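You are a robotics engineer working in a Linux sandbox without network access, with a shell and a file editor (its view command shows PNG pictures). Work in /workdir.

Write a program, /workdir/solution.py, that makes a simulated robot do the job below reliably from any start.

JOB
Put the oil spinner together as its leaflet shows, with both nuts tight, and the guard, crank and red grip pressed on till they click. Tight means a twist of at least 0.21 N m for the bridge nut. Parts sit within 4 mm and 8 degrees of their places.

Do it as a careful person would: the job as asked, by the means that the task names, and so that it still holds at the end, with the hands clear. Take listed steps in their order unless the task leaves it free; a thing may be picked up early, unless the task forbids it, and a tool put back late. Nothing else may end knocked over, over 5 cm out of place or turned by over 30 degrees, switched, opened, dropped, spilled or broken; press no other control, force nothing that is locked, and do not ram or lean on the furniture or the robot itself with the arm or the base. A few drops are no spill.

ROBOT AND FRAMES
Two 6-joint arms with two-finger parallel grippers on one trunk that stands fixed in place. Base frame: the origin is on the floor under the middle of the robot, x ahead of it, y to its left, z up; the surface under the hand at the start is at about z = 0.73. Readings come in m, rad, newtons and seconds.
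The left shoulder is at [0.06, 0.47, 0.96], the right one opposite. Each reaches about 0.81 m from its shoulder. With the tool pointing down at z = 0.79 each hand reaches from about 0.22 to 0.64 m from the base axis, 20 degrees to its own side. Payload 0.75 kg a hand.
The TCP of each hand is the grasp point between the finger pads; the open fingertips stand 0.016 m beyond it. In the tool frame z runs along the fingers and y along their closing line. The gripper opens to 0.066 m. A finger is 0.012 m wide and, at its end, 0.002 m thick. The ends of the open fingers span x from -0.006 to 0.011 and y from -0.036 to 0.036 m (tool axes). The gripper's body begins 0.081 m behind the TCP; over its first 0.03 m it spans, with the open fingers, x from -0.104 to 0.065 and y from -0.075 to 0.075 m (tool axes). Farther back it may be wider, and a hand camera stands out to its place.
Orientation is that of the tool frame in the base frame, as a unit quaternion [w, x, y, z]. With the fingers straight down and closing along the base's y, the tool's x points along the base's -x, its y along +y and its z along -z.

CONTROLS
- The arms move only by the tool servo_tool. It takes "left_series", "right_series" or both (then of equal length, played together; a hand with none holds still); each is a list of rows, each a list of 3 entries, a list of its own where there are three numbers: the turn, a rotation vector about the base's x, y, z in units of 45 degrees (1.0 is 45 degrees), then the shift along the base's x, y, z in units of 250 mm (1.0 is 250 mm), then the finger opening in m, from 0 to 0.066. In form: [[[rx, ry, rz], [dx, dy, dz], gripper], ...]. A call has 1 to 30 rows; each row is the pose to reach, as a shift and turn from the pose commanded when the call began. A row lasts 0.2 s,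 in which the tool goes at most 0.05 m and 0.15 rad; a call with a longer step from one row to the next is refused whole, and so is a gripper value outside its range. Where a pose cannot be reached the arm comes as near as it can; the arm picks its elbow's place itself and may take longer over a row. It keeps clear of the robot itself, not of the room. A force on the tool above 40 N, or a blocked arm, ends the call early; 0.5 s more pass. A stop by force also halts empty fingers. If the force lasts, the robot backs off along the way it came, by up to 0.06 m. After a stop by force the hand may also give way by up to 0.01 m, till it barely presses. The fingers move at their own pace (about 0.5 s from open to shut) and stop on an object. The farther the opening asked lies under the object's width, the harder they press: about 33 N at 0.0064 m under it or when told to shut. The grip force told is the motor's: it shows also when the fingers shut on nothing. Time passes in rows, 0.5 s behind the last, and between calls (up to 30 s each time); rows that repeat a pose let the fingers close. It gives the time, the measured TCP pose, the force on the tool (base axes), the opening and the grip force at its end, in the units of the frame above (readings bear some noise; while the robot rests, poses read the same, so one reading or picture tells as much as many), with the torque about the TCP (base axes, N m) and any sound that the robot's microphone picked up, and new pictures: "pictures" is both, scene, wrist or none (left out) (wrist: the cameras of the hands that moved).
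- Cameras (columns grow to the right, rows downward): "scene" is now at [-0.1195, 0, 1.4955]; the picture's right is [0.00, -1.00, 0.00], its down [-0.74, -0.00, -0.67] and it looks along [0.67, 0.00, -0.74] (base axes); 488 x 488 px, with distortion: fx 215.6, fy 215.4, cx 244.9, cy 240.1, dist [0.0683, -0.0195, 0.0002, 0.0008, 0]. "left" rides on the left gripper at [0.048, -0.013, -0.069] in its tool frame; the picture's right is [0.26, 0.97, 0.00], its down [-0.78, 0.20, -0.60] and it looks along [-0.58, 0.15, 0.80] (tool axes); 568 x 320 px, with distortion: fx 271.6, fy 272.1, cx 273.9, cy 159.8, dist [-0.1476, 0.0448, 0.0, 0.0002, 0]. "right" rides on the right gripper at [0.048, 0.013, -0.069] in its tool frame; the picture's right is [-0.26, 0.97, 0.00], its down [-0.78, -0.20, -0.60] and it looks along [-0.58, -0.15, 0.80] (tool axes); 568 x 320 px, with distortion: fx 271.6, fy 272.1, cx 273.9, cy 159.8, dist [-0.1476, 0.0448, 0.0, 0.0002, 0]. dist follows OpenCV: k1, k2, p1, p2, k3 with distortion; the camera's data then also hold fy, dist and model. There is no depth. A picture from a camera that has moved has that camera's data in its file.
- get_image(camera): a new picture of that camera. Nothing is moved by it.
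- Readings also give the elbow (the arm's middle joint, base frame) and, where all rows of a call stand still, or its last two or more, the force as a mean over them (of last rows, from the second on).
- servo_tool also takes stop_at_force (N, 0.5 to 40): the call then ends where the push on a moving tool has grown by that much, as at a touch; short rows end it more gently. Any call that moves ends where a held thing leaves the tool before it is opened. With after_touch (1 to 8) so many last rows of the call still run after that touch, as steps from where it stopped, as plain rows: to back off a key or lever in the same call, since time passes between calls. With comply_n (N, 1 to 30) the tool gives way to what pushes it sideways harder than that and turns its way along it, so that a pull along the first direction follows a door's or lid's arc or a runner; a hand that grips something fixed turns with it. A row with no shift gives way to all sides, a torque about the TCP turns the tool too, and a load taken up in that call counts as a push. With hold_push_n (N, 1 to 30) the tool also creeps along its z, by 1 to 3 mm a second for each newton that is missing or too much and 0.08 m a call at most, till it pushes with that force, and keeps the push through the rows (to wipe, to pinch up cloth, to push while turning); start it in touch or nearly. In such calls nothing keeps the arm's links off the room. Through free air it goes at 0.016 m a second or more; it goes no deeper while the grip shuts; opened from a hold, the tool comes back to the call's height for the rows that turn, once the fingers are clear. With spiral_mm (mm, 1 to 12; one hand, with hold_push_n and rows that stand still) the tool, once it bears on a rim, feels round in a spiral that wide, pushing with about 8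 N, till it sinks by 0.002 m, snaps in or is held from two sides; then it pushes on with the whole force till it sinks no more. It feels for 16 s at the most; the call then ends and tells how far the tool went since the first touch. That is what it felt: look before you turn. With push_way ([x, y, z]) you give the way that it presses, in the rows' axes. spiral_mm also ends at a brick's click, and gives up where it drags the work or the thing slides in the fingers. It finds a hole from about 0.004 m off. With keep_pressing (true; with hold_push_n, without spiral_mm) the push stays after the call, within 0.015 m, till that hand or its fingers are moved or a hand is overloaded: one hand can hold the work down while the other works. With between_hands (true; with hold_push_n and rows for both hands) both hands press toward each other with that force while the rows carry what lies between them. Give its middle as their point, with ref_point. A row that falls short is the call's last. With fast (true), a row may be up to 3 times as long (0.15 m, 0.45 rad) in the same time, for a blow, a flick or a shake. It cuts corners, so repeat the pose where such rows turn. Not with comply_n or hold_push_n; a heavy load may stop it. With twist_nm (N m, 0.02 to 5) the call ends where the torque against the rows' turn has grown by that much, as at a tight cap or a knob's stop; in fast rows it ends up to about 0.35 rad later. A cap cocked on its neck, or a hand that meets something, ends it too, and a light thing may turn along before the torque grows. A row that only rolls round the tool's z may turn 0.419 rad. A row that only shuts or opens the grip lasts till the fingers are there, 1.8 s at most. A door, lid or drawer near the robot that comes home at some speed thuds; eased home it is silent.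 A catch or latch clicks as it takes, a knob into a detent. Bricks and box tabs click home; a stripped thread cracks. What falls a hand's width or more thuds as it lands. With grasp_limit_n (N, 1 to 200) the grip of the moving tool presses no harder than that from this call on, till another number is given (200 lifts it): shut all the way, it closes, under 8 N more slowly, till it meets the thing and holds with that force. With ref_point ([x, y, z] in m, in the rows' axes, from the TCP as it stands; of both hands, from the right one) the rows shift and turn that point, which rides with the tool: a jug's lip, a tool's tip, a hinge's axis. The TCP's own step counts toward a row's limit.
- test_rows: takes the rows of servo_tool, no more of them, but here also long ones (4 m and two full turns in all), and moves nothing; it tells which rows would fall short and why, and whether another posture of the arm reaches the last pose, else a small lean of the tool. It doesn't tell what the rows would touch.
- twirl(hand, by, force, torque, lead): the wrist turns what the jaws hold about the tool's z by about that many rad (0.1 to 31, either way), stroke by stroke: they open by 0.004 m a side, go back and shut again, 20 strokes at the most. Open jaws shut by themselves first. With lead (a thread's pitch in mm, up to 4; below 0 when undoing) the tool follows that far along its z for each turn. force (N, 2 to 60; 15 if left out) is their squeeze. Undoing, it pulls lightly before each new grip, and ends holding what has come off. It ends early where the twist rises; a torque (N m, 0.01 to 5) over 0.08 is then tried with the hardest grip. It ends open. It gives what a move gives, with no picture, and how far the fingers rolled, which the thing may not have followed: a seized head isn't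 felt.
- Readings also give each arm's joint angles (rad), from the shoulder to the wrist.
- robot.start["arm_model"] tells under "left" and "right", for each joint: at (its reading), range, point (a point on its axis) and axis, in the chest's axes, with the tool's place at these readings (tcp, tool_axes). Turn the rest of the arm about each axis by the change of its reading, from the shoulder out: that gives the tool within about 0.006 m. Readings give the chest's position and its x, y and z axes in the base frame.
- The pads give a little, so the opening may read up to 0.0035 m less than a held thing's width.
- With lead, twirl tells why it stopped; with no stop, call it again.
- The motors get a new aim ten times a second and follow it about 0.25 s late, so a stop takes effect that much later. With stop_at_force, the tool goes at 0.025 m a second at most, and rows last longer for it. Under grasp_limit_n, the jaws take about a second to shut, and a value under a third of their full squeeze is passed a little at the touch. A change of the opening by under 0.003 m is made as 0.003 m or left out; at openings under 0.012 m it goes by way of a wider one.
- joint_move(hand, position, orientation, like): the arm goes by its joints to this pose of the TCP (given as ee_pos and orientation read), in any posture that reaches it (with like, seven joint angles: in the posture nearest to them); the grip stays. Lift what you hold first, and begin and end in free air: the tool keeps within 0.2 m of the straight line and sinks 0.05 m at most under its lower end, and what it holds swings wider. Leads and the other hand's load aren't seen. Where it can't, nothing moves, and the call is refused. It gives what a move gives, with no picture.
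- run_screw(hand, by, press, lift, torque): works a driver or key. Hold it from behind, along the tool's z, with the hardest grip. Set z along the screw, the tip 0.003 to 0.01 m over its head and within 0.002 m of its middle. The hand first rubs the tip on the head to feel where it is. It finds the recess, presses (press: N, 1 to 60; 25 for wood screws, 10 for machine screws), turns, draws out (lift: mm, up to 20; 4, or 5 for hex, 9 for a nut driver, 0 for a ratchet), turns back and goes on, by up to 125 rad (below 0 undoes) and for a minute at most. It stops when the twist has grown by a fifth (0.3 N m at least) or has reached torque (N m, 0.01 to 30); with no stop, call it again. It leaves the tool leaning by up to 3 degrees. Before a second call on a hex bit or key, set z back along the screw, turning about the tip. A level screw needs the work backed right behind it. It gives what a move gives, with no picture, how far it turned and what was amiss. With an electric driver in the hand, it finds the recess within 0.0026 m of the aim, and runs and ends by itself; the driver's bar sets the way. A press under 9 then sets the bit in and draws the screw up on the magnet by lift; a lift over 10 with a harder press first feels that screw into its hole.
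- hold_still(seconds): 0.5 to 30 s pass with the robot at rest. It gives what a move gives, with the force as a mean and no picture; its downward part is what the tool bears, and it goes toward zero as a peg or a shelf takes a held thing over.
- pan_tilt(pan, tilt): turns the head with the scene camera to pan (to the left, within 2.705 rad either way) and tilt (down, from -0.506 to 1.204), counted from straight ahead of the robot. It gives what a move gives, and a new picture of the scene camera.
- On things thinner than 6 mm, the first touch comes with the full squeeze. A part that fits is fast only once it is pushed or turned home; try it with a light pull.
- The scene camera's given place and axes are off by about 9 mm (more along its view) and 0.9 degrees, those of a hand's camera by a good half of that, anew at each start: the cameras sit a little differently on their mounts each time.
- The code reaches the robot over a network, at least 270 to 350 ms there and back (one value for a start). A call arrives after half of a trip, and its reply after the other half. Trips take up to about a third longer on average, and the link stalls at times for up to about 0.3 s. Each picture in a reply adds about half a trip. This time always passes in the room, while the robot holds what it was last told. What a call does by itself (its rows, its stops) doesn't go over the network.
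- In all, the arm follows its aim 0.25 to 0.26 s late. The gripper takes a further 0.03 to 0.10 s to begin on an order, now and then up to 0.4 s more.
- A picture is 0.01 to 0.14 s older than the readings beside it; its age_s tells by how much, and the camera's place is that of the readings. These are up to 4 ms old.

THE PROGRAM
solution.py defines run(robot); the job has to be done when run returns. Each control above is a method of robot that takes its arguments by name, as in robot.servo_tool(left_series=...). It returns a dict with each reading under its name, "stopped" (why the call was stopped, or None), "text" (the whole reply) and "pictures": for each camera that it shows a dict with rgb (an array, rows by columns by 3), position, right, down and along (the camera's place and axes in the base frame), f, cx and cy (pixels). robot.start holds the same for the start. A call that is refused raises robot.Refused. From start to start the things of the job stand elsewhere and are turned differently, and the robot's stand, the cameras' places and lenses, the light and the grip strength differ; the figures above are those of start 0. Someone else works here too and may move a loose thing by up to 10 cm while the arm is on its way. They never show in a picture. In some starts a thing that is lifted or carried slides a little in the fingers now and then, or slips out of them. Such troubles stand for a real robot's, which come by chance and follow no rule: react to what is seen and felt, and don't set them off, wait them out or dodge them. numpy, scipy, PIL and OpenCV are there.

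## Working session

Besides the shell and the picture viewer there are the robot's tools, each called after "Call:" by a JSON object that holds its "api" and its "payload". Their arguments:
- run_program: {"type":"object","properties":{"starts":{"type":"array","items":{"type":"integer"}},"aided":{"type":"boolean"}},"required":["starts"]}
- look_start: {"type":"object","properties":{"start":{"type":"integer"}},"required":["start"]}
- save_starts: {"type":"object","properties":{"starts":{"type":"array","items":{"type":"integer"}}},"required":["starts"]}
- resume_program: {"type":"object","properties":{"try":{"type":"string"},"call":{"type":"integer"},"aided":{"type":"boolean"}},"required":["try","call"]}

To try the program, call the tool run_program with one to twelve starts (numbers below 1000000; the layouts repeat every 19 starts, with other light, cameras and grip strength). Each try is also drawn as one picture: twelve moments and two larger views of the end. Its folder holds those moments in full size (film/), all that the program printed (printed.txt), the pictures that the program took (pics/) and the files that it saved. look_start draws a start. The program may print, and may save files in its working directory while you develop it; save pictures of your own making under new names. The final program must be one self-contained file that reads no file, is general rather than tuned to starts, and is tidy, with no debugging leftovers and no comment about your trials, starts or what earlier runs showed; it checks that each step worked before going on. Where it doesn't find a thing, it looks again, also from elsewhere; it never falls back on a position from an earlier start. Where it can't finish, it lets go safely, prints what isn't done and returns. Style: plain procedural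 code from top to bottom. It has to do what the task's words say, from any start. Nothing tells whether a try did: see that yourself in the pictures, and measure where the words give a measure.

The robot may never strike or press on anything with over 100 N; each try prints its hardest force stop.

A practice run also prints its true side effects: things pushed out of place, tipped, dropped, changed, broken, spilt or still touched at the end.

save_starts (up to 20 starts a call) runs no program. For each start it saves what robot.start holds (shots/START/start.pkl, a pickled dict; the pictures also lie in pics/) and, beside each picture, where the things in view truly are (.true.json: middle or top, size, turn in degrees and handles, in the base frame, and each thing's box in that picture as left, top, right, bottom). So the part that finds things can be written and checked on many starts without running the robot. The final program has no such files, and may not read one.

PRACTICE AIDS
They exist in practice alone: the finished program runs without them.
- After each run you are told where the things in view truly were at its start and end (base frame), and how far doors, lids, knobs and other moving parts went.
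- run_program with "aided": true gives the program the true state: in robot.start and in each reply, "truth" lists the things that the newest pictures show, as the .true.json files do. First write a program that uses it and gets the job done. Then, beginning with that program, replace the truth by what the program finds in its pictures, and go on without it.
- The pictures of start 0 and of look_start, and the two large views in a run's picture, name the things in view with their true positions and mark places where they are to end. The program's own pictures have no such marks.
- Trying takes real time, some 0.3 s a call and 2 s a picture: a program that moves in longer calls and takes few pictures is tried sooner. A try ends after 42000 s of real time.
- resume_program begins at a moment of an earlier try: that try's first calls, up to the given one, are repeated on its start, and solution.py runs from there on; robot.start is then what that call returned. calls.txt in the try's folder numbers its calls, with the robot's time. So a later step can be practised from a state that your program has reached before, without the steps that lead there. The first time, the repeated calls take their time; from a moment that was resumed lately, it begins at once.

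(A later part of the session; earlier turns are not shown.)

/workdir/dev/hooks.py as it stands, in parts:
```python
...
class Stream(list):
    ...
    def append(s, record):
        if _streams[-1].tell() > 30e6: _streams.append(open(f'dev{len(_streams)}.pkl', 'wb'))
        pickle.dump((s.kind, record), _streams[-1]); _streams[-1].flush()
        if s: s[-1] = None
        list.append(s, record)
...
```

```bash
cd /workdir; cat > tmp/m2.py <<'EOF'
import glob,cv2,numpy as np
ims=[]
for d in sorted(glob.glob('runs/036_*')):
    fs=sorted(glob.glob(d+'/pics/*.png'),key=lambda f:int(f.split('/')[-1].split('_')[0]))
    im=cv2.imread(fs[-1])[:,90:480].copy(); cv2.putText(im,d[-3:],(5,20),0,.7,(0,0,255),2); ims.append(im)
ims+= [ims[0]*0]
cv2.imwrite('tmp/v.png',np.vstack([np.hstack(ims[i:i+4]) for i in range(0,8,4)]))
EOF
python tmp/m2.py; md5sum solution.py runs/03[456]_*/solution.py | awk '{print $1}' | sort | uniq -c; grep -n -E "open\(|truth|pickle|import " solution.py; tail -qn1 runs/03[456]_*/printed.txt | sort | uniq -c; grep -h "looking" runs/03[456]_*/printed.txt | cut -c1-110
```

```text
     22 692cc53e76e1b9ed91d77c05731807f1
6:import cv2
7:import numpy as np
8:from scipy.ndimage import maximum_filter
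9:from scipy.spatial import cKDTree
10:from scipy.spatial.transform import Rotation
     21 the spinner is put together
cup: the cup is not where it was; looking again
left nut: the left nut is not where it was; looking again
guard: the guard is not where it was; looking again
bridge: the bridge is not where it was; looking again
pan: the left arm stopped short: stopped in row 1 (left hand): the held thing left the tool; the commanded pos
pan: the left arm does not reach so far; looking again
pan: the pan is not where it was; looking again
pan: the left arm does not reach so far; looking again
bearing: the bearing did not stay where it was put; looking again
bearing: the bearing did not stay where it was put; looking again
bearing: the bearing did not stay where it was put; looking again
basket: the basket is not in its place; looking again
guard: the left arm stopped short: stopped in row 5 (left hand): the held thing left the tool; the commanded p
```

View /workdir/tmp/v.png

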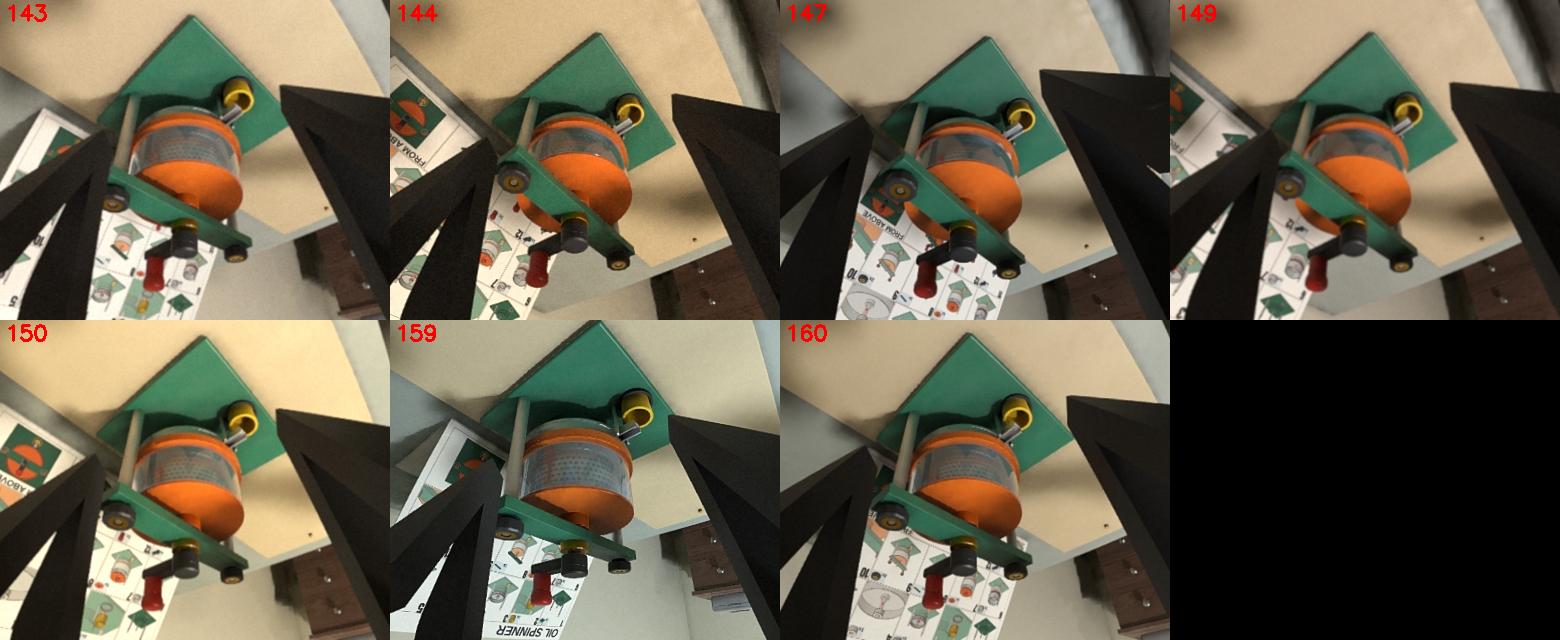

